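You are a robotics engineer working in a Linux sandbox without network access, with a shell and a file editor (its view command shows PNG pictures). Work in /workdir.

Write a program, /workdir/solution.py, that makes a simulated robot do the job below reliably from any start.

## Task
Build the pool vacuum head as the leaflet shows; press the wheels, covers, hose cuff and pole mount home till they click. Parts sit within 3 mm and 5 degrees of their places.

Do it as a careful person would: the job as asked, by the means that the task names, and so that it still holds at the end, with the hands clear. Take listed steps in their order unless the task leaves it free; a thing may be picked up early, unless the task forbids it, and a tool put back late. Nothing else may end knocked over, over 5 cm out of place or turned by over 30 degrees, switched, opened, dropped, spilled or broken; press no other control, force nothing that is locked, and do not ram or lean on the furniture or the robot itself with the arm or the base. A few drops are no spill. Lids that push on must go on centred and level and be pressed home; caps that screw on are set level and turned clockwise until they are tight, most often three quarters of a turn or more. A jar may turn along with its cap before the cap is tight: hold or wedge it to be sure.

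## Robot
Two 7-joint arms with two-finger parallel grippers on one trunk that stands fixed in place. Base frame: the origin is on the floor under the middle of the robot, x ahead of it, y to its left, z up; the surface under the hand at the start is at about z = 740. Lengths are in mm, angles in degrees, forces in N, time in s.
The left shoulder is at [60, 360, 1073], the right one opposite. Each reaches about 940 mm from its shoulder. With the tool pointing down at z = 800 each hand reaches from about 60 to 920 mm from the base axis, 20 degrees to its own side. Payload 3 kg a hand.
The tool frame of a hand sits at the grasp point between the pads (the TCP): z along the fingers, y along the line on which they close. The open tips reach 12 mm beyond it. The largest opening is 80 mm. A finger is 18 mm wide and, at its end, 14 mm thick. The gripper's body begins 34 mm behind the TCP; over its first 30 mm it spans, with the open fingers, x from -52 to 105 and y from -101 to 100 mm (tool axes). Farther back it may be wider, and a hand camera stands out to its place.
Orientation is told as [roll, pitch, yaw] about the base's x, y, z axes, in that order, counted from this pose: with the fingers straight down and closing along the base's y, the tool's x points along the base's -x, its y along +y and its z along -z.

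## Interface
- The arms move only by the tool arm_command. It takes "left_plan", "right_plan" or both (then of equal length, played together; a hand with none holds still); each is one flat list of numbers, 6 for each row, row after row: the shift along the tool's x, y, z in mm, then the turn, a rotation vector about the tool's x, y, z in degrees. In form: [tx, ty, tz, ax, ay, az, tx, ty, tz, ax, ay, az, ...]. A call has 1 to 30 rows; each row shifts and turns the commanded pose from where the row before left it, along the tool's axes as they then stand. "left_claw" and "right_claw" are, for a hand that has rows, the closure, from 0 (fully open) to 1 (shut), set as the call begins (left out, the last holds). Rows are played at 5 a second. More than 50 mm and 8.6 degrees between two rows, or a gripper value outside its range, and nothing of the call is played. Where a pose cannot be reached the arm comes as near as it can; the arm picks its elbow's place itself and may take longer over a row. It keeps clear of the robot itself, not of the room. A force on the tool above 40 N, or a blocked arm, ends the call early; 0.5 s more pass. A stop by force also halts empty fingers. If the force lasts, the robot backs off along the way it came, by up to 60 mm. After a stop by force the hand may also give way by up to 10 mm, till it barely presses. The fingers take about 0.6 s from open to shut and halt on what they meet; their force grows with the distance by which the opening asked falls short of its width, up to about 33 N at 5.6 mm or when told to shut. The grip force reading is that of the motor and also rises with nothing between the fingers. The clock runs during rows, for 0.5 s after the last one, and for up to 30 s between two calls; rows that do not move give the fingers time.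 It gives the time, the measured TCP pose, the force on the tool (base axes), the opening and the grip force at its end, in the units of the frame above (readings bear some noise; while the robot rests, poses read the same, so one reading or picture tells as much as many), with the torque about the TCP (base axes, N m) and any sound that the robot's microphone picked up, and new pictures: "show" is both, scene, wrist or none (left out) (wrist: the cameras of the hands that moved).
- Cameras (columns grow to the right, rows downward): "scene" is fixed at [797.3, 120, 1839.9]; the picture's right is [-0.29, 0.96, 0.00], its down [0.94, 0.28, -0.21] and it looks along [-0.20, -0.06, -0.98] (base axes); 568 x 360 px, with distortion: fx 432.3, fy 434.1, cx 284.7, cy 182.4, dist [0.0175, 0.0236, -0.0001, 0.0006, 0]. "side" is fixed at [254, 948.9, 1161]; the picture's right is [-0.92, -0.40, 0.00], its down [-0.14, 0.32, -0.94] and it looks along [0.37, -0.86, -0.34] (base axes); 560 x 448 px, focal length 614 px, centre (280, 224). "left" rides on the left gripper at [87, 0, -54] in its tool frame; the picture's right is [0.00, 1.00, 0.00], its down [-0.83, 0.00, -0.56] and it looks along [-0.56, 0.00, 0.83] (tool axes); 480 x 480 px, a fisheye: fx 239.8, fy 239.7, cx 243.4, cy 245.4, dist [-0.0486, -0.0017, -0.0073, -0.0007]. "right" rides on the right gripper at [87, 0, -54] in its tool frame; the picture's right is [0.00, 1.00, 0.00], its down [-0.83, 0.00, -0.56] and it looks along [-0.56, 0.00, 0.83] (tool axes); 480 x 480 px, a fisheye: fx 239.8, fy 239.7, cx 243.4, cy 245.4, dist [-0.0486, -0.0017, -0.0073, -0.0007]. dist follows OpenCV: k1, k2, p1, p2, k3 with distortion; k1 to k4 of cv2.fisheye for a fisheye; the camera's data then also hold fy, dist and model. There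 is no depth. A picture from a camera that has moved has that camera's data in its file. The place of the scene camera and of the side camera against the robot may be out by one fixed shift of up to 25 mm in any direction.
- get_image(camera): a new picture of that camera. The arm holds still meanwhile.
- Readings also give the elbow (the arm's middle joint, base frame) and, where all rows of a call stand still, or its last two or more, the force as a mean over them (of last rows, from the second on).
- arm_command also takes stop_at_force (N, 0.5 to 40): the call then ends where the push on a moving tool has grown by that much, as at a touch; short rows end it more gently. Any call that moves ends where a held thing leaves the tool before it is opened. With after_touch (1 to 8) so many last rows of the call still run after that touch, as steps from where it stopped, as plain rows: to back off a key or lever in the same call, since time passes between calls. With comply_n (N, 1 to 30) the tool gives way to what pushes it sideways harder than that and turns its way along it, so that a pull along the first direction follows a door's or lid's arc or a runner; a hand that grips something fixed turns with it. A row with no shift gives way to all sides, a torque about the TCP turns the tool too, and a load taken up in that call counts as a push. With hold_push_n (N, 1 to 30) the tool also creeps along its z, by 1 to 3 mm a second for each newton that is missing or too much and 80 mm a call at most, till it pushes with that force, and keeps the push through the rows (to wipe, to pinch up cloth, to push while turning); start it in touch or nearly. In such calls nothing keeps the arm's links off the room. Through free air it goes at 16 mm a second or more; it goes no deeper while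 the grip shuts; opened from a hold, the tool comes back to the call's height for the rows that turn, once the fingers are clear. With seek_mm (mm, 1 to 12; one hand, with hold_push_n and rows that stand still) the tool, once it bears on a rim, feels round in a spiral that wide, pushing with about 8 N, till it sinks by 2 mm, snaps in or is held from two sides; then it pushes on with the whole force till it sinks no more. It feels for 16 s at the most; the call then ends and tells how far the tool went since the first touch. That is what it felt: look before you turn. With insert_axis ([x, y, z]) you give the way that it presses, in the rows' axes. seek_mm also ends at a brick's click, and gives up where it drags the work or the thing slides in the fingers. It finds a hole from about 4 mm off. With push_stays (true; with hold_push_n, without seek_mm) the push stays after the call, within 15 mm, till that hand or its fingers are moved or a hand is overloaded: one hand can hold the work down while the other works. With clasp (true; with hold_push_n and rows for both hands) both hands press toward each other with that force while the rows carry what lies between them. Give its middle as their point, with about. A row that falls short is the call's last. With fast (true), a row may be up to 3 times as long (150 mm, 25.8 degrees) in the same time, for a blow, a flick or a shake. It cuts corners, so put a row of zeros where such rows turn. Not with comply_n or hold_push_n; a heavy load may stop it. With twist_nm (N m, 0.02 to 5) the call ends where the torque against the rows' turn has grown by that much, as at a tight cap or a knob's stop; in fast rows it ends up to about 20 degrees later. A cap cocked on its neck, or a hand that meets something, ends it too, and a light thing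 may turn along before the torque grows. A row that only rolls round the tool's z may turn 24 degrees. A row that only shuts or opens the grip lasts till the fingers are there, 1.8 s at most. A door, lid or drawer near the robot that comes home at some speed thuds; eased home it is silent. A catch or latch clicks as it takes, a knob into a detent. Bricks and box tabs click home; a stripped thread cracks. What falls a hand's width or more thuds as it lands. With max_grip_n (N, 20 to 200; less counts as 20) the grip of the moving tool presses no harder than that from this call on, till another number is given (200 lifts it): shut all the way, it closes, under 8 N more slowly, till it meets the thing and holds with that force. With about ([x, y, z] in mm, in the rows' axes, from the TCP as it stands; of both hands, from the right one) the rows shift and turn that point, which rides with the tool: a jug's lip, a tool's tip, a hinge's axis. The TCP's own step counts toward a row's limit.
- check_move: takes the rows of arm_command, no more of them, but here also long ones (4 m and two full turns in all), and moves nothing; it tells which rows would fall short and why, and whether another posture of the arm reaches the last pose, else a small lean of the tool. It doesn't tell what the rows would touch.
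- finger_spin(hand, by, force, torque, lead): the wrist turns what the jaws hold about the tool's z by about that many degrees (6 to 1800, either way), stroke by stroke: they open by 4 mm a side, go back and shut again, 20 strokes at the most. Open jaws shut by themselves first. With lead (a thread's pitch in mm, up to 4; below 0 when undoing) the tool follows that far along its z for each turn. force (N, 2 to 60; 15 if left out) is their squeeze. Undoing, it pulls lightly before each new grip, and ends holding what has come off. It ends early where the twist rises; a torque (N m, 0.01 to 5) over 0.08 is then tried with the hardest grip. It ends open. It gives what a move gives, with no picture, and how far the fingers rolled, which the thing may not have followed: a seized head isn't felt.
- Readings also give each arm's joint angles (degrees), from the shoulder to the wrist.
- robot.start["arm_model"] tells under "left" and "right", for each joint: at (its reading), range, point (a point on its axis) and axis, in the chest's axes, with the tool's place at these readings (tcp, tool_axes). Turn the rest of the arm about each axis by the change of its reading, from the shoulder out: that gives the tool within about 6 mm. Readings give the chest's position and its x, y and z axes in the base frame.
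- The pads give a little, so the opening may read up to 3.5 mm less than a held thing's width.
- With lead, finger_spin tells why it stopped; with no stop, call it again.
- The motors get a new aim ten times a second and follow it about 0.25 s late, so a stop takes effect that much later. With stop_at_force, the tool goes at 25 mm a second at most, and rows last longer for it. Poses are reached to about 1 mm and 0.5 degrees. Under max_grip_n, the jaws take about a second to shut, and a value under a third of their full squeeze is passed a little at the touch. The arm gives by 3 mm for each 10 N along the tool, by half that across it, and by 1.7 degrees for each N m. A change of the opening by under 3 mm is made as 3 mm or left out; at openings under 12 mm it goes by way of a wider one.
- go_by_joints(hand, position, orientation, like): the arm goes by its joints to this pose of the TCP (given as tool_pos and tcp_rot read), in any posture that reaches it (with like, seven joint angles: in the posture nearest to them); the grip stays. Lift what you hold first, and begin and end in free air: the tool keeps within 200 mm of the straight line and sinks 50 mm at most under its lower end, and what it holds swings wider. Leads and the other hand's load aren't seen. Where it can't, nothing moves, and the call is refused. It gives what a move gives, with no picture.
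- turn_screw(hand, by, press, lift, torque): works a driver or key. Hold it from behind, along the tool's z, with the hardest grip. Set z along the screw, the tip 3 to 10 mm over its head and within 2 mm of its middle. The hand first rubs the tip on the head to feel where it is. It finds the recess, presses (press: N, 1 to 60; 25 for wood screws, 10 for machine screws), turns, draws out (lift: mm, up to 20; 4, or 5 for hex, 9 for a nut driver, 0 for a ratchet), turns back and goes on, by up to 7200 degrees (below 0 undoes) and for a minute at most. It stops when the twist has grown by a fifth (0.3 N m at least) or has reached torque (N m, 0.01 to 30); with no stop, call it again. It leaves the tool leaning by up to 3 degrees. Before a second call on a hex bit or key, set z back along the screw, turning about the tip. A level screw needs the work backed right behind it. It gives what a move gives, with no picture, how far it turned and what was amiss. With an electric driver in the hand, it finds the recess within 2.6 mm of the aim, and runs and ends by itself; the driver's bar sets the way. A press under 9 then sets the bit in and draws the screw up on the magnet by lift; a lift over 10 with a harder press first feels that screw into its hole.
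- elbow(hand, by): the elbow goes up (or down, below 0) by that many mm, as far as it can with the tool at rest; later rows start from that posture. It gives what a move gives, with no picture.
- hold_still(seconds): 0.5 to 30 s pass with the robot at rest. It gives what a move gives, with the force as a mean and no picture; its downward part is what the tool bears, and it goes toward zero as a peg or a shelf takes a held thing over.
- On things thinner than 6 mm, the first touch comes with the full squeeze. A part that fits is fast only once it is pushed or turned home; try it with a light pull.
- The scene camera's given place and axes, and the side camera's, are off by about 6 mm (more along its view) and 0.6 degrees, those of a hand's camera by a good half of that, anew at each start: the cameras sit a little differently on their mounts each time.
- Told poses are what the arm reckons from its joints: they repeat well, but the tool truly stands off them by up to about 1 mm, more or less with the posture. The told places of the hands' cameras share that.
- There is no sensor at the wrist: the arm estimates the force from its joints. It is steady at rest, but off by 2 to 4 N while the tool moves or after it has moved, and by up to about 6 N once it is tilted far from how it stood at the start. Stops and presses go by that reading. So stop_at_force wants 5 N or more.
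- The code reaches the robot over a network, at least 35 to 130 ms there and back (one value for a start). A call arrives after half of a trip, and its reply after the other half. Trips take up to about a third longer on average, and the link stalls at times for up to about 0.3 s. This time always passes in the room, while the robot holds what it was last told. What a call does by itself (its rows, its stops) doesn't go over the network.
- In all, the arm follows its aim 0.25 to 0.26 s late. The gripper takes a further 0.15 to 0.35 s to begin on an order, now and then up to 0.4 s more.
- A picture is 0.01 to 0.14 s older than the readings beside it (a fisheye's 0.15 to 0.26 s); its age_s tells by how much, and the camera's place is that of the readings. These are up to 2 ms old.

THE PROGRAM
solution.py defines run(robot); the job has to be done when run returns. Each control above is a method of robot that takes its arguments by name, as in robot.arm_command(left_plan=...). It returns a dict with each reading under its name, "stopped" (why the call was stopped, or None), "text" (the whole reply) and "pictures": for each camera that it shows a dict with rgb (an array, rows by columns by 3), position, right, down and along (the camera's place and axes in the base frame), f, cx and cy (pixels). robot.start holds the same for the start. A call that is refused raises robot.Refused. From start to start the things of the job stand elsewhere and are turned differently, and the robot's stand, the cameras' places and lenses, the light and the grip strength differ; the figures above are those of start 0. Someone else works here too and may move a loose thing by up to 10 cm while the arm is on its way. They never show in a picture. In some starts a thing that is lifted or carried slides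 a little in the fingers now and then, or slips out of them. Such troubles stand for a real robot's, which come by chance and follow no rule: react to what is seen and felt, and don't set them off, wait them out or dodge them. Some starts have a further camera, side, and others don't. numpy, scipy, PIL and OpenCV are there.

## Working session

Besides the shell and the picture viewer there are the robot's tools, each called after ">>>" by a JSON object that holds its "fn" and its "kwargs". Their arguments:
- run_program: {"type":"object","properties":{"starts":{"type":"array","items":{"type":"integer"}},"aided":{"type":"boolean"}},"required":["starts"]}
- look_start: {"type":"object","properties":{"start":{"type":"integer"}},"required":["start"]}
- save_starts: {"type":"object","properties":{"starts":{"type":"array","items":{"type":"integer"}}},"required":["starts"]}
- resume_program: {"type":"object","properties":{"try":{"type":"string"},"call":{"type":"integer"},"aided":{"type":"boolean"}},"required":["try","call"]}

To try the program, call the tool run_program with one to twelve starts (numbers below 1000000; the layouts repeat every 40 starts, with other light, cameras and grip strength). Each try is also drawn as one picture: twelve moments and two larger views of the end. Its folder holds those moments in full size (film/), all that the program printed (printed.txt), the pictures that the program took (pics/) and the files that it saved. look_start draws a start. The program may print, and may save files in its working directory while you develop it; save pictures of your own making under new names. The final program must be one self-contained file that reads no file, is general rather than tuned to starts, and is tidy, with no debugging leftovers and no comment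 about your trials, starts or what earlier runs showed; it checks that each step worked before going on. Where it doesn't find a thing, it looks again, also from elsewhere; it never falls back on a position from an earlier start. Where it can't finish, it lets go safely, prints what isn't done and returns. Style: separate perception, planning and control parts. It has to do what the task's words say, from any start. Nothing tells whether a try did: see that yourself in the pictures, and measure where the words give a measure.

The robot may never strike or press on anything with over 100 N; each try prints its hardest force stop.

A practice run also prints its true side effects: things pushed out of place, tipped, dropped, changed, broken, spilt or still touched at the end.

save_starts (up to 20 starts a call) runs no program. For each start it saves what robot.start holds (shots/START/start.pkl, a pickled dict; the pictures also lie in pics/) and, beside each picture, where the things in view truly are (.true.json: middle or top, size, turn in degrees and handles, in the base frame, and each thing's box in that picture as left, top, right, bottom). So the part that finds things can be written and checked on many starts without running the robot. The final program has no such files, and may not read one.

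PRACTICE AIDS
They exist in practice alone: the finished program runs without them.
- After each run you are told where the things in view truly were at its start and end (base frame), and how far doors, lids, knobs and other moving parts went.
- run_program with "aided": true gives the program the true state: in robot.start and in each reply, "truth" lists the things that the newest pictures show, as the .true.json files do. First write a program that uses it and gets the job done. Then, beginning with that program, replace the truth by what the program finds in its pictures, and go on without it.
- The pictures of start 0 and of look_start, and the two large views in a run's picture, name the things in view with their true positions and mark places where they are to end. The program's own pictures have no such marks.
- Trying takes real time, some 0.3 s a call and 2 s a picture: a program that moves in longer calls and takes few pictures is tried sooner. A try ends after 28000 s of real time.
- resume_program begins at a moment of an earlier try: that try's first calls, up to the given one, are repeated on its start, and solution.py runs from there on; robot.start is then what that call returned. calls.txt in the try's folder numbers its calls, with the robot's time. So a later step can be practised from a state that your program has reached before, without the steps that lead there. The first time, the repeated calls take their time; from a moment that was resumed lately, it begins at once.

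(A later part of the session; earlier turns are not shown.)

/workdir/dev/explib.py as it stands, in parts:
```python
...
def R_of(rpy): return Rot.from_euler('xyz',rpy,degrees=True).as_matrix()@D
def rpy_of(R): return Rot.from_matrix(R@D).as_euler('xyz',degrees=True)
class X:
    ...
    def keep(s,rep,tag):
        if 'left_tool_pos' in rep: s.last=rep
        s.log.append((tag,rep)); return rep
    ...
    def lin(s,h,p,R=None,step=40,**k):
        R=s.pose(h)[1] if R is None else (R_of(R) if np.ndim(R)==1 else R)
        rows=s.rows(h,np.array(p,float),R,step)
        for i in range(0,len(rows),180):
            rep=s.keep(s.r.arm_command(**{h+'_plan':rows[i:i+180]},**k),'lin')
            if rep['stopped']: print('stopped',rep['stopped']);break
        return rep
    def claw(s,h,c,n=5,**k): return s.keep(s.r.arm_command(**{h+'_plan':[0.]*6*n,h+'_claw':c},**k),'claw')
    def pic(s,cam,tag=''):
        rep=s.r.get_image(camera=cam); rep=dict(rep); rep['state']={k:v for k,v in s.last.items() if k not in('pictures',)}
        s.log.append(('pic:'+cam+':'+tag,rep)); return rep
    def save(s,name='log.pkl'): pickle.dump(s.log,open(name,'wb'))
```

>>> {"fn": "run_program", "kwargs": {"starts": [3], "aided": true}}

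```text
start 3: the program ran to its end; ended at 75 s after 74 calls; force stops 0; side effects: none; picture: runs/004_start3/film.png
truly, at the start (base frame, mm): vacuum head body middle [610.0, 0.0, 755.0], turned -90.0 degrees; ballast weight middle [687.0, -362.0, 748.0], turned -59.0 degrees; ballast weight middle [674.0, -182.0, 748.0], turned -86.0 degrees; ballast weight middle [619.0, -247.0, 748.0], turned -42.0 degrees; ballast weight middle [482.0, -136.0, 748.0], turned -144.0 degrees; wheel middle [780.0, 217.0, 754.0], turned -17.0 degrees; wheel middle [771.0, 24.0, 754.0], turned -78.0 degrees; wheel middle [374.0, 237.0, 754.0], turned -26.0 degrees; wheel middle [710.0, 243.0, 754.0], turned 112.0 degrees; weight cover middle [769.0, -122.0, 750.0], turned 1.0 degrees; weight cover middle [568.0, -419.0, 750.0], turned 12.0 degrees; hose cuff middle [663.0, 370.0, 761.0], turned 3.0 degrees; pole mount middle [426.0, 105.0, 754.0], turned -5.0 degrees; wheel holder middle [590.0, 255.0, 758.0], turned -90.0 degrees; leaflet middle [936.0, -22.0, 873.0], turned -87.0 degrees
truly, at the end (base frame, mm): vacuum head body middle [610.0, 0.0, 755.0], turned -90.0 degrees; ballast weight middle [687.0, -362.0, 748.0], turned -59.0 degrees; ballast weight middle [674.0, -182.0, 748.0], turned -86.0 degrees; ballast weight middle [619.0, -247.0, 748.0], turned -42.0 degrees; ballast weight middle [482.0, -136.0, 748.0], turned -144.0 degrees; wheel middle [780.0, 217.0, 754.0], turned -17.0 degrees; wheel middle [771.0, 24.0, 754.0], turned -78.0 degrees; wheel middle [374.0, 237.0, 754.0], turned -26.0 degrees; wheel middle [710.0, 243.0, 754.0], turned 112.0 degrees; weight cover middle [769.0, -122.0, 750.0], turned 1.0 degrees; weight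 cover middle [568.0, -419.0, 750.0], turned 12.0 degrees; hose cuff middle [663.0, 370.0, 761.0], turned 3.0 degrees; pole mount middle [426.0, 105.0, 754.0], turned -5.0 degrees; wheel holder middle [590.0, 255.0, 758.0], turned -90.0 degrees; leaflet middle [936.0, -22.0, 873.0], turned -87.0 degrees
/workdir/runs/004_start3
[839.6, -169.2, 991.5] [0.0, -44.8, -0.1] 4.6
[801.3, -170.7, 888.8] [0.0, -45.2, 0.0] 6.0
[839.9, -70.4, 989.8] [-0.1, -45.1, 0.0] 7.5
[799.7, -69.8, 890.6] [0.2, -45.4, -0.2] 8.7
[839.8, 30.5, 988.6] [0.0, -44.7, 0.0] 10.3
[800.8, 29.2, 890.5] [0.0, -44.8, 0.0] 11.7
[834.9, 120.7, 980.9] [-0.2, -45.0, 0.1] 13.4
[800.0, 131.1, 890.3] [-0.2, -45.3, 0.1] 14.7
taken
dict_keys(['stopped', 'text', 'taken', 'truth', 'pictures', 'state'])
[639.1, 0.1, 900.2] [0.1, 0.4, -0.1] 17.8
[640.2, -0.7, 830.2] [0.0, 0.1, -0.1] 18.8
[610.4, -119.0, 809.9] [0.2, 0.0, -0.1] 20.3
[679.6, -120.9, 809.3] [-0.1, 0.1, 0.3] 21.4
[611.4, -55.6, 810.4] [0.0, -0.1, -0.2] 23.4
[678.4, -53.6, 809.5] [0.0, -0.1, -0.2] 25.2
[609.6, -0.5, 809.7] [0.0, -0.1, 0.2] 26.5
[690.3, 0.4, 810.4] [-0.1, 0.3, 0.2] 27.8
```

```bash
cd /workdir; ls runs/004_start3 runs/004_start3/pics | head -40; head -12 runs/004_start3/calls.txt | cut -c1-200; cat > dev/mont.py <<'E'
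import sys
from PIL import Image
# usage: mont.py cols scale crop(l,t,r,b or -) files...
cols=int(sys.argv[1]); sc=float(sys.argv[2]); crop=sys.argv[3]
ims=[Image.open(f).convert('RGB') for f in sys.argv[4:]]
if crop!='-': ims=[i.crop(tuple(map(int,crop.split(',')))) for i in ims]
ims=[i.resize((int(i.width*sc),int(i.height*sc)),Image.LANCZOS) for i in ims]
w=max(i.width for i in ims);h=max(i.height for i in ims)
W=Image.new('RGB',(w*cols,h*((len(ims)+cols-1)//cols)))
for i,im in enumerate(ims): W.paste(im,(w*(i%cols),h*(i//cols)))
W.save('/workdir/out/m.png')
E
cat > dev/cam.py <<'E'
import numpy as np, cv2
def project(pic,P):
    P=np.asarray(P,float); d=P-np.array(pic['position'])
    x=d@np.array(pic['right']);y=d@np.array(pic['down']);z=d@np.array(pic['along'])
    if pic.get('model')=='fisheye':
        r=np.hypot(x,y)+1e-12; th=np.arctan2(r,z); k=pic['dist']; t2=th*th
        td=th*(1+t2*(k[0]+t2*(k[1]+t2*(k[2]+t2*k[3]))))
        td=np.where(th>1.3,np.nan,td)
        u=x/r*td; v=y/r*td
    else:
        u=x/z;v=y/z
        if 'dist' in pic:
            k1,k2,p1,p2,k3=pic['dist']; r2=u*u+v*v; s=1+r2*(k1+r2*(k2+r2*k3))
            u,v=u*s+2*p1*u*v+p2*(r2+2*u*u),v*s+p1*(r2+2*v*v)+2*p2*u*v
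    return np.stack([pic['cx']+pic['f']*u,pic['cy']+pic.get('fy',pic['f'])*v],-1)
def rect(pic,o,ex,ey,w,h):
    g=np.array(o)+np.arange(w)[None,:,None]*np.array(ex)+np.arange(h)[:,None,None]*np.array(ey)
    uv=np.nan_to_num(project(pic,g),nan=-10).astype(np.float32)
    return cv2.remap(np.asarray(pic['rgb']),uv[...,0],uv[...,1],cv2.INTER_CUBIC)
def persp(pic,target,f,w,h,up=(0,0,1)):
    c=np.array(pic['position']); a=np.array(target)-c; a=a/np.linalg.norm(a)
    r=np.cross(a,up); r/=np.linalg.norm(r); d=np.cross(a,r)
    return rect(pic,c+a*f-r*w/2-d*h/2,r,d,w,h)
def pics(path):
    import pickle
    L=pickle.load(open(path,'rb')); out=[]
    for tag,rep in L:
        if tag.startswith('pic:'):
            p=dict(rep['pictures'][tag.split(':')[1]]); p['tag']=tag; p['state']=rep['state']; p['truth']=rep.get('truth'); out.append(p)
    return out
E
cd dev; python3 - <<'E'
from cam import *
P=pics('../runs/004_start3/log.pkl')
print(len(P),[p['tag'] for p in P])
yaw=np.radians(-87); ex=np.array([np.cos(yaw),np.sin(yaw),0]); n=np.array([-np.sin(yaw),np.cos(yaw),0])
ims=[cv2.resize(p['rgb'][::-1,::-1],None,fx=0.8,fy=0.8) for p in P[:8]]
cv2.imwrite('../out/m.png',np.vstack([np.hstack(ims[0::2][::-1]),np.hstack(ims[1::2][::-1])])[...,::-1])
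E
```

```text
runs/004_start3:
calls.txt
film
film.png
log.pkl
pics
printed.txt
solution.py

runs/004_start3/pics:
000_left.json
000_left.png
000_right.json
000_right.png
000_scene.json
000_scene.png
000_side.json
000_side.png
003_right.json
003_right.png
006_right.json
006_right.png
008_right.json
008_right.png
010_right.json
010_right.png
012_right.json
012_right.png
015_right.json
015_right.png
017_right.json
017_right.png
019_right.json
019_right.png
023_right.json
023_right.png
025_right.json
025_right.png
027_right.json
027_right.png
1 2.2 s arm_command
2 4.6 s arm_command
3 4.6 s get_image
4 6.0 s arm_command
5 6.1 s get_image
6 7.5 s arm_command
7 7.5 s get_image
8 8.7 s arm_command
9 8.8 s get_image
10 10.3 s arm_command
11 10.4 s get_image
12 11.7 s arm_command
32 ['pic:right:leaf', 'pic:right:leaf', 'pic:right:leaf', 'pic:right:leaf', 'pic:right:leaf', 'pic:right:leaf', 'pic:right:leaf', 'pic:right:leaf', 'pic:right:body', 'pic:right:body', 'pic:right:body', 'pic:right:body', 'pic:right:body', 'pic:right:body', 'pic:right:body', 'pic:right:body', 'pic:right:body', 'pic:right:body', 'pic:right:body', 'pic:right:body', 'pic:right:body', 'pic:right:body', 'pic:right:body', 'pic:left:part', 'pic:left:part', 'pic:left:part', 'pic:left:part', 'pic:left:part', 'pic:left:part', 'pic:left:part', 'pic:left:part', 'pic:left:part']
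```

View /workdir/out/m.png

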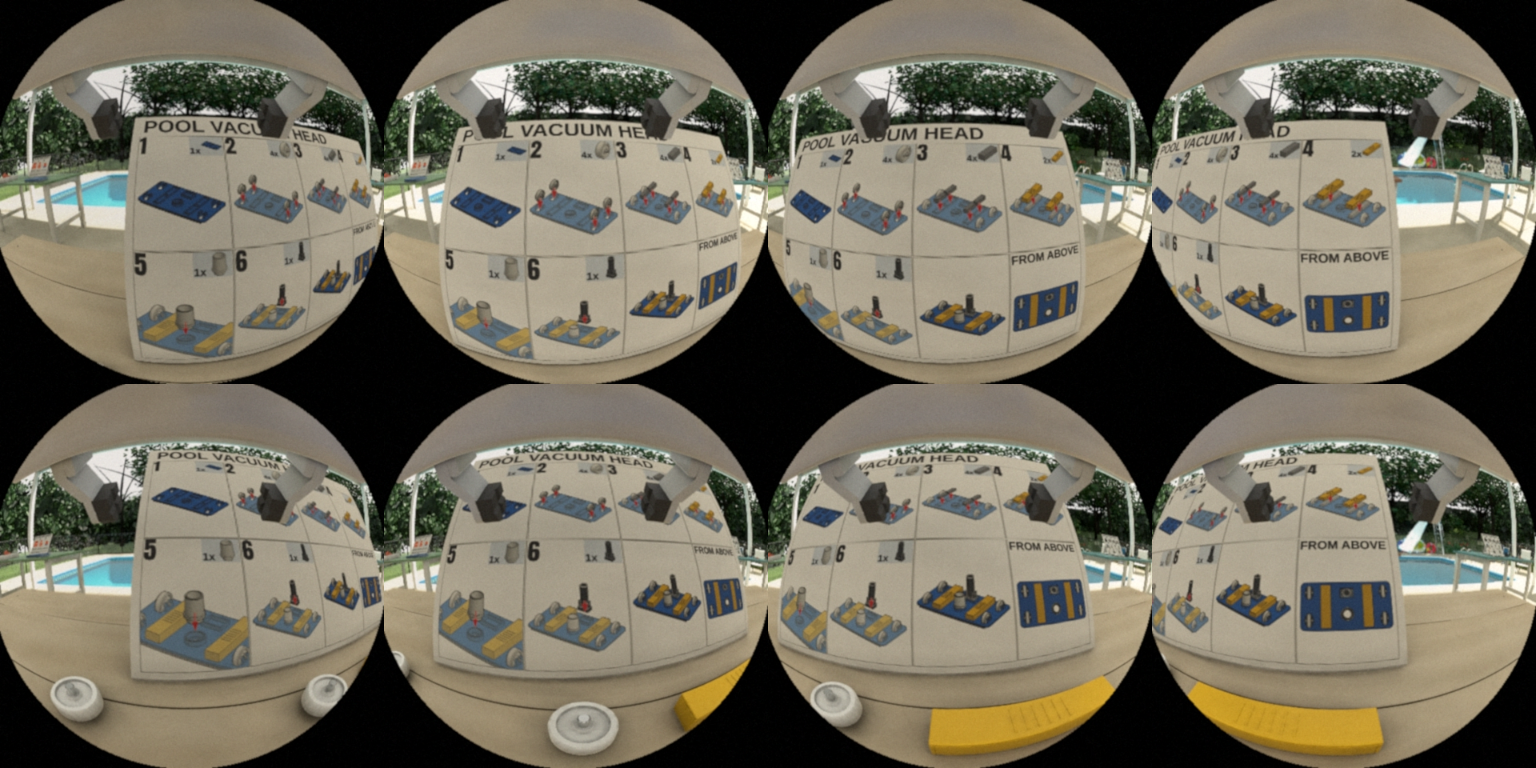

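```bash
cd /workdir/dev; python3 - <<'E'
from cam import *
P=pics('../runs/004_start3/log.pkl')
def crop(i,x,y,w=130,h=120,s=3):
    im=P[i]['rgb'][::-1,::-1]; c=cv2.resize(im[y-h//2:y+h//2,x-w//2:x+w//2],None,fx=s,fy=s,interpolation=cv2.INTER_LANCZOS4)
    return np.clip(c*1.35,0,255).astype(np.uint8)
a=[crop(4,236,250),crop(2,240,250),crop(0,245,250),crop(7,232,275)]
b=[crop(7,232,275),crop(5,245,285),crop(3,245,278),crop(1,245,278)]
cv2.imwrite('../out/m.png',np.vstack([np.hstack(a),np.hstack(b)])[...,::-1])
ims=[cv2.resize(P[i]['rgb'][20:380,60:420],None,fx=1.45,fy=1.45,interpolation=cv2.INTER_LANCZOS4) for i in (9,10,12,14,15,17)]
ims=[(255*(i/255.)**0.7).astype(np.uint8) for i in ims]
cv2.imwrite('../out/m2.png',np.vstack([np.hstack(ims[:3]),np.hstack(ims[3:])])[...,::-1])
E
```

```text
(no output)
```

View /workdir/out/m.png

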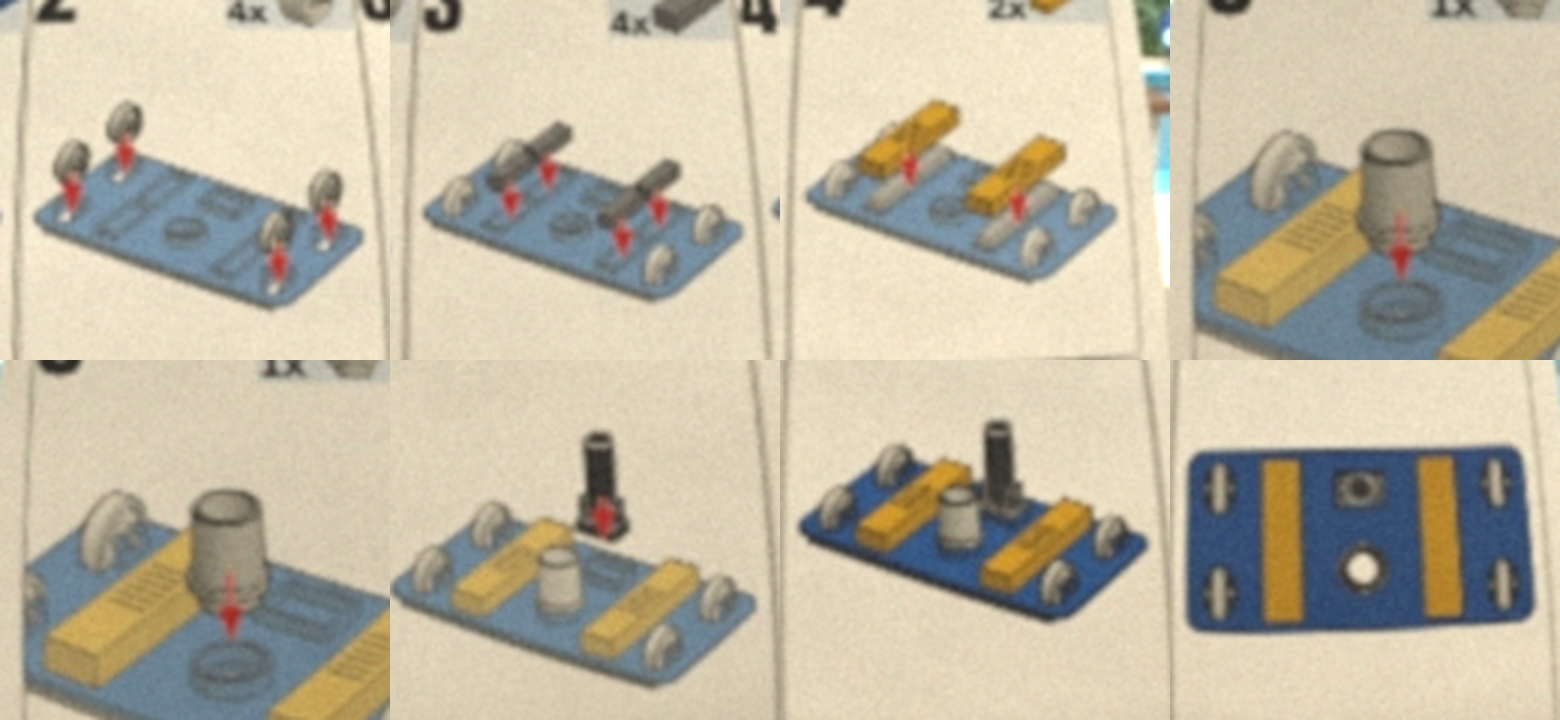

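View /workdir/out/m2.png

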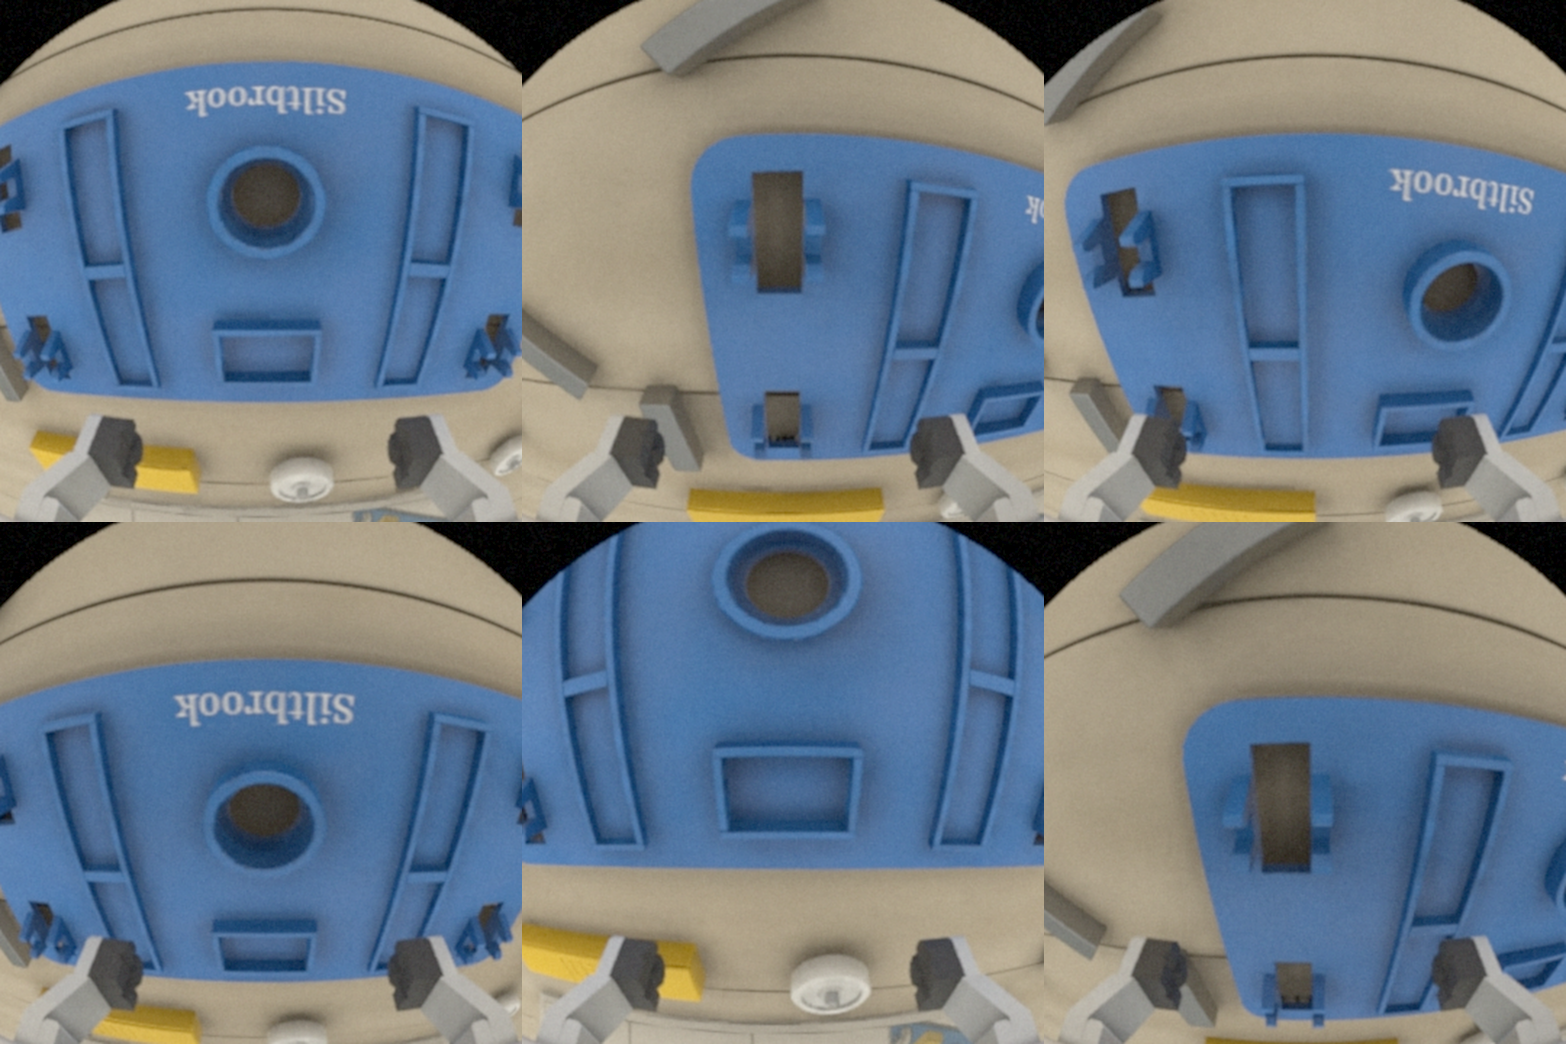

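```bash
cd /workdir/dev; python3 - <<'E'
from cam import *
P=pics('../runs/004_start3/log.pkl')
g=lambda i:(255*(i/255.)**0.7).astype(np.uint8)
ims=[g(persp(P[i],t,f,480,400)) for i,t,f in ((18,(565,-122,757),700),(19,(655,-122,757),700),(20,(565,-122,757),700),(23,(663,370,761),650),(24,(663,370,761),650),(25,(663,370,761),650),(26,(426,105,754),550),(27,(426,105,754),550),(28,(426,105,754),550))]
cv2.imwrite('../out/m.png',np.vstack([np.hstack(ims[:3]),np.hstack(ims[3:6]),np.hstack(ims[6:])])[...,::-1])
ims=[g(persp(P[i],t,f,480,400)) for i,t,f in ((29,(590,255,757),450),(30,(590,255,757),450),(5,(771,24,754),800),(15,(771,24,754),1400),(3,(769,-122,750),400),(11,(674,-182,748),700))]
cv2.imwrite('../out/m2.png',np.vstack([np.hstack(ims[:3]),np.hstack(ims[3:6])])[...,::-1])
E
```

```text
(no output)
```

View /workdir/out/m.png

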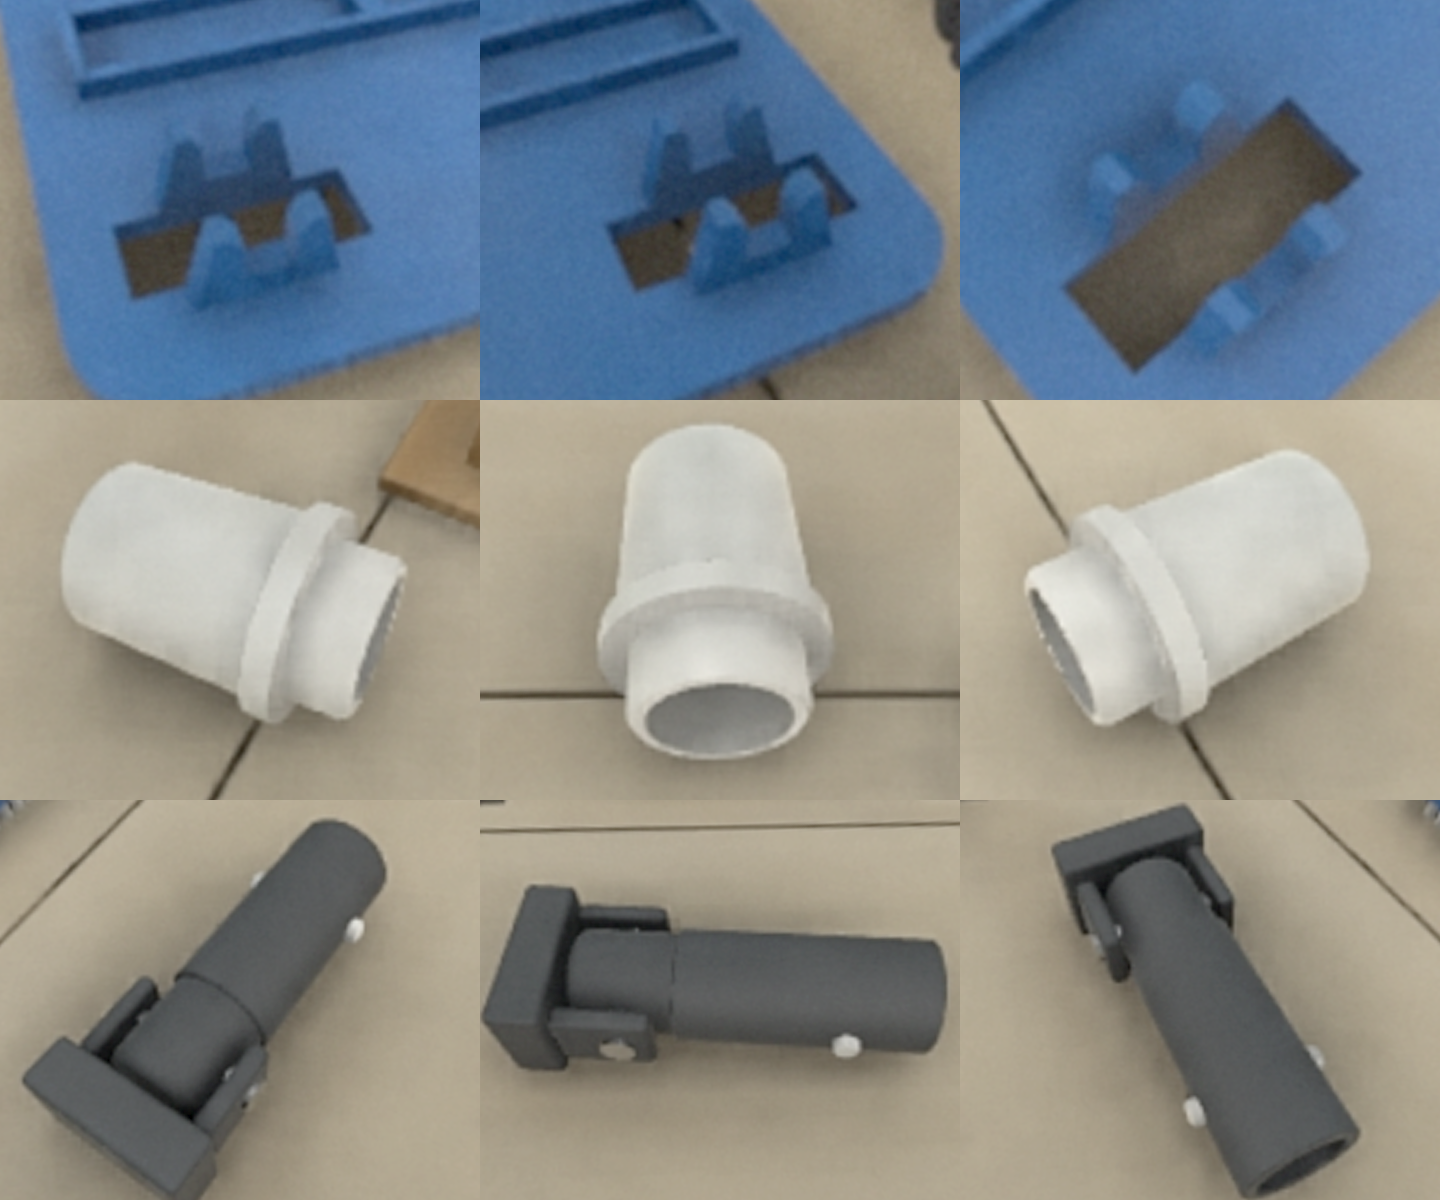

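View /workdir/out/m2.png

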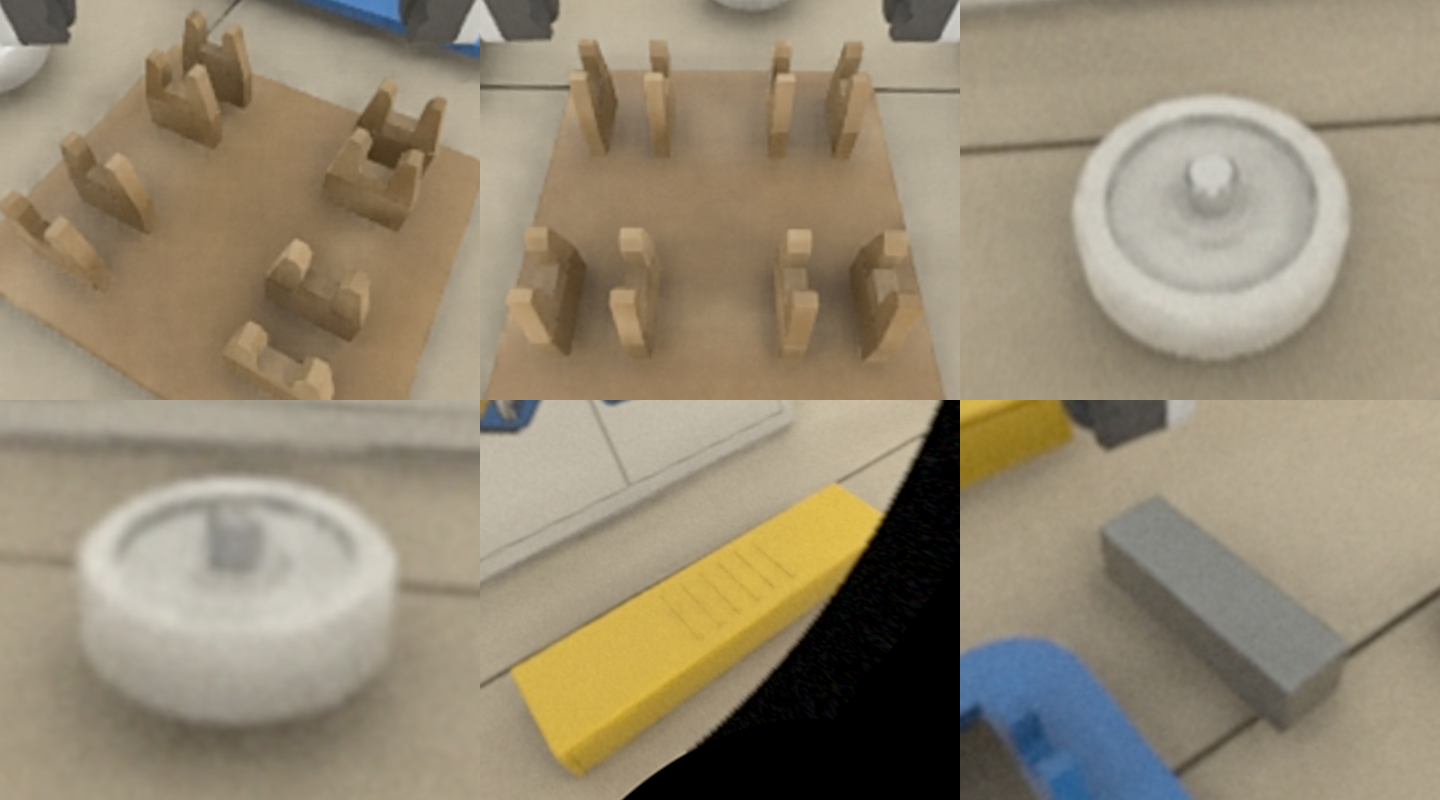

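```bash
cd /workdir/dev; cat > kin0.py <<'E'
import numpy as np
def rz(a):
    c,s=np.cos(a),np.sin(a);o=np.zeros_like(c)
    return np.stack([c,-s,o,s,c,o,o,o,o+1],-1).reshape(np.shape(a)+(3,3))
def ry(a):
    c,s=np.cos(a),np.sin(a);o=np.zeros_like(c)
    return np.stack([c,o,s,o,o+1,o,-s,o,c],-1).reshape(np.shape(a)+(3,3))
LIM=np.array([[-164,164],[-99,99],[-164,164],[6,174],[-164,164],[-33,179],[-209,119.]])
SG={'right':np.ones(7),'left':np.array([-1,1,-1,1,-1,1,-1.])}
SH={'right':np.array([60,-360,1073.]),'left':np.array([60,360,1073.])}
UP=np.array([82.5,0,316]);FO=np.array([-82.5,0,384]);HA=np.array([-88,0,207.])
def fk(h,q):
    q=np.radians(q)*SG[h]
    R3=rz(q[...,0])@ry(q[...,1])@rz(q[...,2]);E=SH[h]+R3@UP
    R4=R3@ry(q[...,3]);W=E+R4@FO
    R6=R4@rz(q[...,4])@ry(q[...,5])
    return W+R6@HA,R6@rz(q[...,6]),E,W
def ik(h,p,R,step=1.):
    q7=np.radians(np.arange(LIM[6,0],LIM[6,1],step))*SG[h][6]
    R6=R@rz(-q7);W=p-R6@HA;v=np.einsum('nji,nj->ni',R6,SH[h]-W)
    a,b=np.linalg.norm(UP),np.linalg.norm(FO)
    with np.errstate(invalid='ignore'):
        q4=np.arccos(((v*v).sum(1)-a*a-b*b)/(2*a*b))+np.arctan2(UP[0],UP[2])-np.arctan2(FO[0],FO[2])
        u=-FO-ry(-q4)@UP; out=[]
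        for s6 in(1,-1):
            q6=-np.arctan2(v[:,0],v[:,2])+s6*np.arccos(u[:,2]/np.hypot(v[:,0],v[:,2]))
            w=np.einsum('nij,nj->ni',ry(q6),v);q5=np.arctan2(0,u[:,0])-np.arctan2(w[:,1],w[:,0])
            M=R6@ry(-q6)@rz(-q5)@ry(-q4)
            for s2 in(1,-1):
                out.append(np.stack([np.arctan2(s2*M[:,1,2],s2*M[:,0,2]),s2*np.arccos(M[:,2,2]),np.arctan2(s2*M[:,2,1],-s2*M[:,2,0]),q4,q5,q6,q7],1))
    q=np.degrees(np.vstack(out))*SG[h];q=q[np.isfinite(q).all(1)];q=(q-LIM[:,0])%360+LIM[:,0]
    return q[(q<LIM[:,1]).all(1)]
def best(h,p,R):
    q=ik(h,np.array(p,float),R)
    if not len(q): return None
    m=np.minimum(q-LIM[:,0],LIM[:,1]-q)
    c=(np.maximum(0,35-m)**2).sum(1)/100+((q[:,[0,2,4]]/np.array([60,50,70]))**2).sum(1)
    return q[c.argmin()].round(1),c.min().round(2)
E
python3 - <<'E'
from kin0 import *; from explib import *
L=pickle.load(open('../runs/004_start3/log.pkl','rb'))
for tag,r in L[::7]:
    if 'left_tool_pos' in r:
        for h in('right',):
            p,R,E,W=fk(h,np.array(r[h+'_joint angles'])); print((p-r[h+'_tool_pos']).round(1),(rpy_of(R)-r[h+'_tcp_rot']).round(1),(E-r[h+'_elbow']).round(1),r[h+'_joint angles'],r[h+'_wrist_force'])
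r=L[-2][1]; print(r['text']); print(r.keys())
print(fk('left',np.array(r['left_joint angles']))[0], best('left',r['left_tool_pos'],R_of(r['left_tcp_rot'])))
def fr(x,z): x=np.array(x,float);z=np.array(z,float);x/=np.linalg.norm(x);z/=np.linalg.norm(z);return np.c_[x,np.cross(z,x),z]
for p in([450,0,900],[550,0,900]):
  print(p)
  print(best('left',p,fr([0,1,-1],[0,-1,-1])),best('left',p,fr([0,-1,1],[0,-1,-1])),best('left',p,fr([-1,0,0],[0,-1,-1])))
  print(best('right',p,fr([0,-1,-1],[0,1,-1])),best('right',p,fr([-1,0,0],[0,1,-1])))
E
```

```text
[-0.1  0.7 -0.2] [0.  0.  0.1] [-0.1  0.5 -0.2] [2.8, -10.9, 4.5, 140.0, 1.1, 50.8, 6.5] [0.0, 0.0, 0.0]
[-0.4  0.2 -0.1] [ 0. -0. -0.] [-0.1  0.   0.3] [38.8, 73.6, -13.5, 28.7, -20.3, 43.4, 49.7] [-1.3, -0.4, -1.0]
[ 0.2 -0.4  0.4] [ 0.   0.1 -0. ] [-0.5 -0.5  0.3] [29.0, 41.0, 3.1, 95.2, -2.8, 44.0, 33.5] [-1.0, -2.0, 0.2]
[-0.3 -0.1  0.1] [0.  0.1 0. ] [ 0.3 -0.2 -0.3] [20.3, 40.5, 2.0, 103.7, -2.2, 35.8, 23.8] [-1.8, 1.3, -0.8]
[ 0.1 -0.1 -0.1] [-0. -0. -0.] [-0.2 -0.3  0.1] [8.3, 39.5, 14.7, 105.5, -14.8, 37.3, -38.1] [-1.7, -0.9, 0.1]
[ 0.2  0.6 -0.1] [-0.  -0.1  0.2] [ 0.2  0.5 -0.3] [7.8, 4.9, 4.0, 123.5, -0.8, 51.3, 12.2] [-2.2, -0.7, -1.3]
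[ 0.1  0.5 -0.1] [-0.  -0.1 -0. ] [ 0.2  0.5 -0.3] [7.8, 4.9, 4.0, 123.5, -0.8, 51.3, 12.3] [-1.7, -0.8, -1.6]
taken
dict_keys(['stopped', 'text', 'taken', 'truth', 'pictures', 'state'])Traceback (most recent call last):
  File "<stdin>", line 8, in <module>
KeyError: 'left_joint angles'
```

```bash
cd /workdir/dev; cat > t.py <<'E'
from kin0 import *; from explib import *
L=pickle.load(open('../runs/004_start3/log.pkl','rb'))
r=L[-1][1]; print(r['text']); print(r.keys())
print(fk('left',np.array(r['left_joint angles']))[0], best('left',r['left_tool_pos'],R_of(r['left_tcp_rot'])))
def fr(x,z): x=np.array(x,float);z=np.array(z,float);x/=np.linalg.norm(x);z/=np.linalg.norm(z);return np.c_[x,np.cross(z,x),z]
for p in([450,0,900],[550,0,900]):
  print(p)
  for a in (best('left',p,fr([0,1,-1],[0,-1,-1])),best('left',p,fr([0,-1,1],[0,-1,-1])),best('left',p,fr([-1,0,0],[0,-1,-1])),best('right',p,fr([0,-1,-1],[0,1,-1])),best('right',p,fr([-1,0,0],[0,1,-1]))): print(a)
E
python3 t.py
```

```text
clock: 75.4
left_tool_pos: [590.3, 255.0, 899.8]
left_tcp_rot: [0.4, -0.1, -0.2]
left_wrist_force: [0.1, 1.1, 0.3]
left_ft_torque: [-0.1, 0.04, -0.21]
left_finger_gap: 80.2
left_grasp_force: 0.1
left_joint angles: [34.0, 14.5, -22.6, 129.1, 8.3, 37.8, 5.3]
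left_elbow: [203.9, 301.1, 1359.9]
right_tool_pos: [599.0, -249.2, 1000.5]
right_tcp_rot: [-0.2, -0.3, -0.1]
right_wrist_force: [-1.4, -0.6, -1.9]
right_ft_torque: [0.04, -0.18, 0.17]
right_finger_gap: 80.2
right_grasp_force: 0.1
right_joint angles: [7.8, 4.9, 4.0, 123.5, -0.8, 51.3, 12.2]
right_elbow: [167.0, -340.0, 1381.1]
left joints allow a turn about the tool's z of: [220.0, -140.0]
chest position: [-0.0, -0.0, 1072.9]
chest axes: [[1.0, 0.0, -0.0001], [0.0, 1.0, 0.0], [0.0001, 0.0, 1.0]]
dict_keys(['stopped', 'text', 'clock', 'left_tool_pos', 'left_tcp_rot', 'left_wrist_force', 'left_ft_torque', 'left_finger_gap', 'left_grasp_force', 'left_joint angles', 'left_elbow', 'right_tool_pos', 'right_tcp_rot', 'right_wrist_force', 'right_ft_torque', 'right_finger_gap', 'right_grasp_force', 'right_joint angles', 'right_elbow', "left joints allow a turn about the tool's z of", 'chest position', 'chest axes', 'truth', 'pictures'])
[589.8734762  255.53021491 899.50126032] (array([  6. ,  13.4,   5.2, 129.1,  -2.7,  37.5,  13. ]), np.float64(0.02))
[450, 0, 900]
(array([   7.5,   12.1,   31.5,  137.6,   86. ,   28.3, -131. ]), np.float64(1.92))
(array([  7.5,  12.1,  31.5, 137.6,  86. ,  28.3,  49. ]), np.float64(1.92))
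(array([  7.5,  12.1,  31.5, 137.6,  86. ,  28.3, -41. ]), np.float64(1.92))
(array([   7.5,   12.1,   31.5,  137.6,   86. ,   28.3, -131. ]), np.float64(1.92))
(array([  7.5,  12.1,  31.5, 137.6,  86. ,  28.3, -41. ]), np.float64(1.92))
[550, 0, 900]
(array([  11.4,   22. ,   20.8,  122.9,   71.3,   32.5, -122. ]), np.float64(1.25))
(array([ 11.4,  22. ,  20.8, 122.9,  71.3,  32.5,  58. ]), np.float64(1.25))
(array([ 11.4,  22. ,  20.8, 122.9,  71.3,  32.5, -32. ]), np.float64(1.25))
(array([  11.4,   22. ,   20.8,  122.9,   71.3,   32.5, -122. ]), np.float64(1.25))
(array([ 11.4,  22. ,  20.8, 122.9,  71.3,  32.5, -32. ]), np.float64(1.25))
```

```bash
cd /workdir/dev; python3 - <<'E'
from cam import *
P=pics('../runs/004_start3/log.pkl')
g=lambda i:(255*(i/255.)**0.7).astype(np.uint8)
# body frame: bx = -Y, by = +X ; draw bx right, by up
def ortho(p,z,x0,x1,y0,y1,s=5):
    im=g(rect(p,(610+y1,-x0,z),(0,-1/s,0),(-1/s,0,0),int((x1-x0)*s),int((y1-y0)*s))).copy()
    for x in range(x0,x1,10):
        cv2.line(im,(int((x-x0)*s),0),(int((x-x0)*s),8),(255,0,0)); cv2.putText(im,str(x),(int((x-x0)*s)-8,20),0,0.35,(255,255,0))
    for y in range(y0,y1,10):
        cv2.line(im,(0,int((y1-y)*s)),(8,int((y1-y)*s)),(255,0,0)); cv2.putText(im,str(y),(10,int((y1-y)*s)+3),0,0.35,(255,255,0))
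    return im
cv2.imwrite('../out/m.png',np.hstack([ortho(P[13],750,-30,160,-90,90,4),ortho(P[11],750,-30,160,-90,90,4)])[...,::-1])
E
```

```text
(no output)
```

View /workdir/out/m.png

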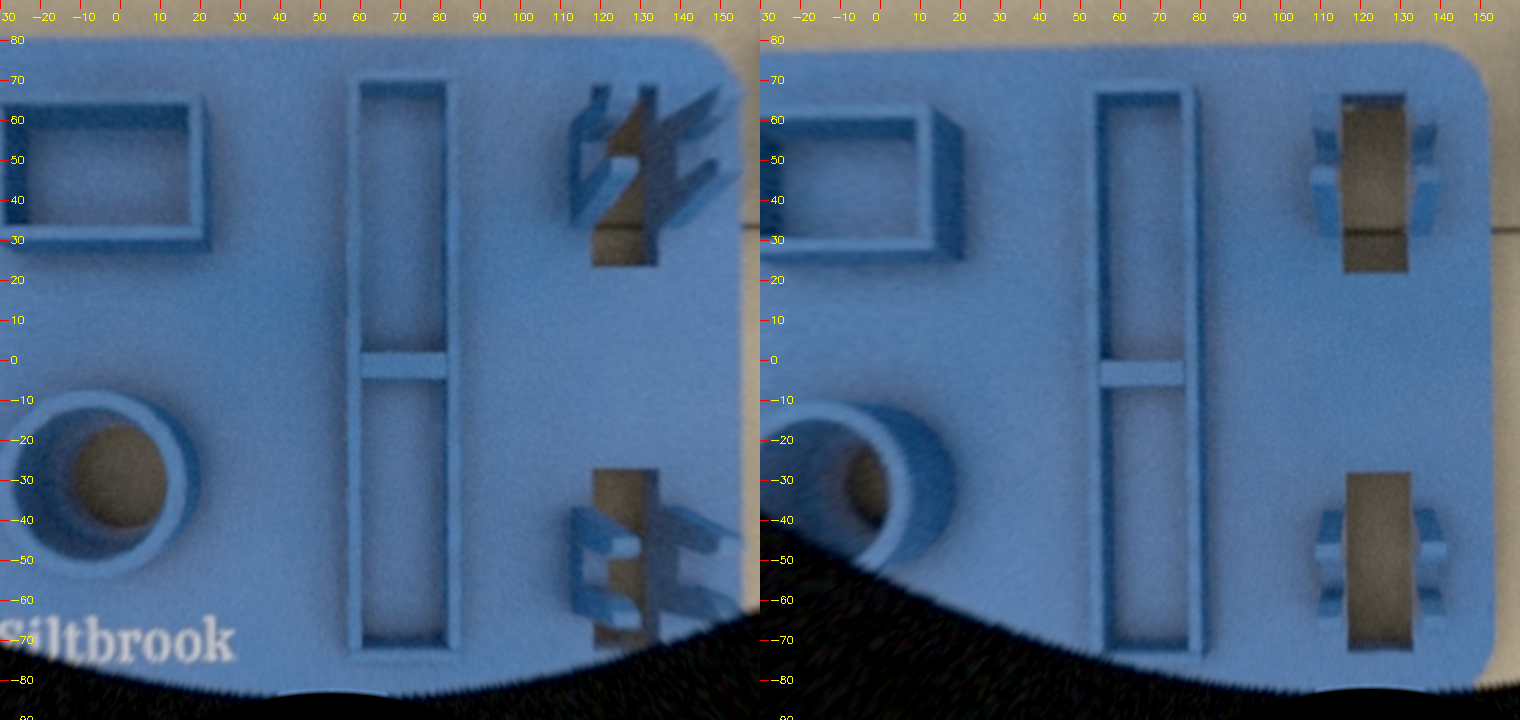

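```bash
cd /workdir; cat dev/explib.py dev/kin0.py > dev/head.py; cat >> dev/head.py <<'E'
def fr(x,z): x=np.array(x,float);z=np.array(z,float);x/=np.linalg.norm(x);z/=np.linalg.norm(z);return np.c_[x,np.cross(z,x),z]
def goj(x,h,p,R):
    R=R_of(R) if np.ndim(R)==1 else R
    b=best(h,p,R); t=x.last['clock']
    r=x.go(h,p,rpy_of(R),like=[float(v) for v in b[0]])
    if r: print('goj',h,'dt %.1f'%(r['clock']-t),'err',(np.array(r[h+'_tool_pos'])-p).round(1),'dq',(r[h+'_joint angles']-b[0]).round(0),r['stopped'])
    return r
def st(x,h,tag=''):
    r=x.last; extra=[l for l in r['text'].split('\n') if not l.startswith(('left','right','chest','clock'))]
    print(tag,h,r[h+'_tool_pos'],r[h+'_tcp_rot'],'F',r[h+'_wrist_force'],'gap',r[h+'_finger_gap'],r[h+'_grasp_force'],extra)
E
cat dev/head.py > solution.py; cat >> solution.py <<'E'
def run(robot):
    x=X(robot)
    try: go(x)
    finally: x.save()
def go(x):
    goj(x,'right',[600,-100,850],[0,0,30])
    for p in ([640,-100,830],[640,-100,815]):
        for i in range(4):
            x.lin('right',p,[0,0,30]); st(x,'right')
    for i in range(6):
        x.keep(x.r.arm_command(right_plan=[0.3,0,0,0,0,0]),'s'); st(x,'right','x+.3')
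    for i in range(2):
        x.keep(x.r.arm_command(right_plan=[0,0,0,0,0,0]),'s'); st(x,'right','0')
    goj(x,'right',[520,-250,950],[0,0,0])
    for p,o in (([640,60,820],[0,0,0]),([610,20,820],[0,0,-90]),([610,110,820],[0,0,-90]),([560,60,820],[0,0,-150]),([610,-20,820],[0,0,90]),([600,100,815],[0,-20,0]),([570,115,810],[0,-20,-70]),([650,115,810],[0,-20,-100]),([650,40,800],[0,-20,-90]),([580,40,800],[0,-20,-90])):
        goj(x,'left',p,o); x.pic('left','body')
    goj(x,'left',[400,237,850],[0,0,0])
    x.lin('left',[374,237,800],[0,0,0],left_claw=0.2); x.pic('left','wheel')
    x.lin('left',[374,237,758],[0,0,0],stop_at_force=8); st(x,'left'); x.pic('left','wheel')
    x.claw('left',1); st(x,'left','closed'); x.pic('left','wheel')
    x.lin('left',[374,237,850],[0,0,0]); st(x,'left'); x.pic('left','wheel')
    RL=fr([0,1,-1],[0,-1,-1]); RR=fr([-1,0,0],[0,1,-1]); c=np.array([520,0,900.])
    goj(x,'left',c-3.5*RL[:,2],RL); x.pic('left','ho')
    goj(x,'right',c-120*RR[:,2],RR)
    x.claw('right',0.6)
    for d in (80,50,35,22):
        x.lin('right',c-d*RR[:,2],RR,stop_at_force=8); st(x,'right',d); x.pic('right','ho')
        if d in(80,22): x.pic('left','ho'); x.pic('side')
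    print(x.last['text'])
    x.claw('right',1); st(x,'right','closed'); st(x,'left')
    x.claw('left',0.1); st(x,'right','rel'); st(x,'left'); x.pic('right','ho')
    x.lin('left',c-60*RL[:,2],RL); st(x,'left'); x.pic('left','ho'); x.pic('right','ho')
    x.lin('left',c-160*RL[:,2],RL); x.pic('left','ho')
    goj(x,'right',[520,-50,900],[0,0,0]); x.pic('left','hand')
    goj(x,'left',[480,100,930],fr([0,0,1],[0,-1,0])); x.pic('left','hand'); x.pic('side')
    goj(x,'right',[520,-50,900],[0,0,90]); x.pic('left','hand');x.pic('right','inhand')
    goj(x,'left',[500,300,1000],[0,0,0])
    goj(x,'right',[610-47.5,-122,815],[0,0,0]); x.pic('right','hover')
E
```

```text
(no output)
```

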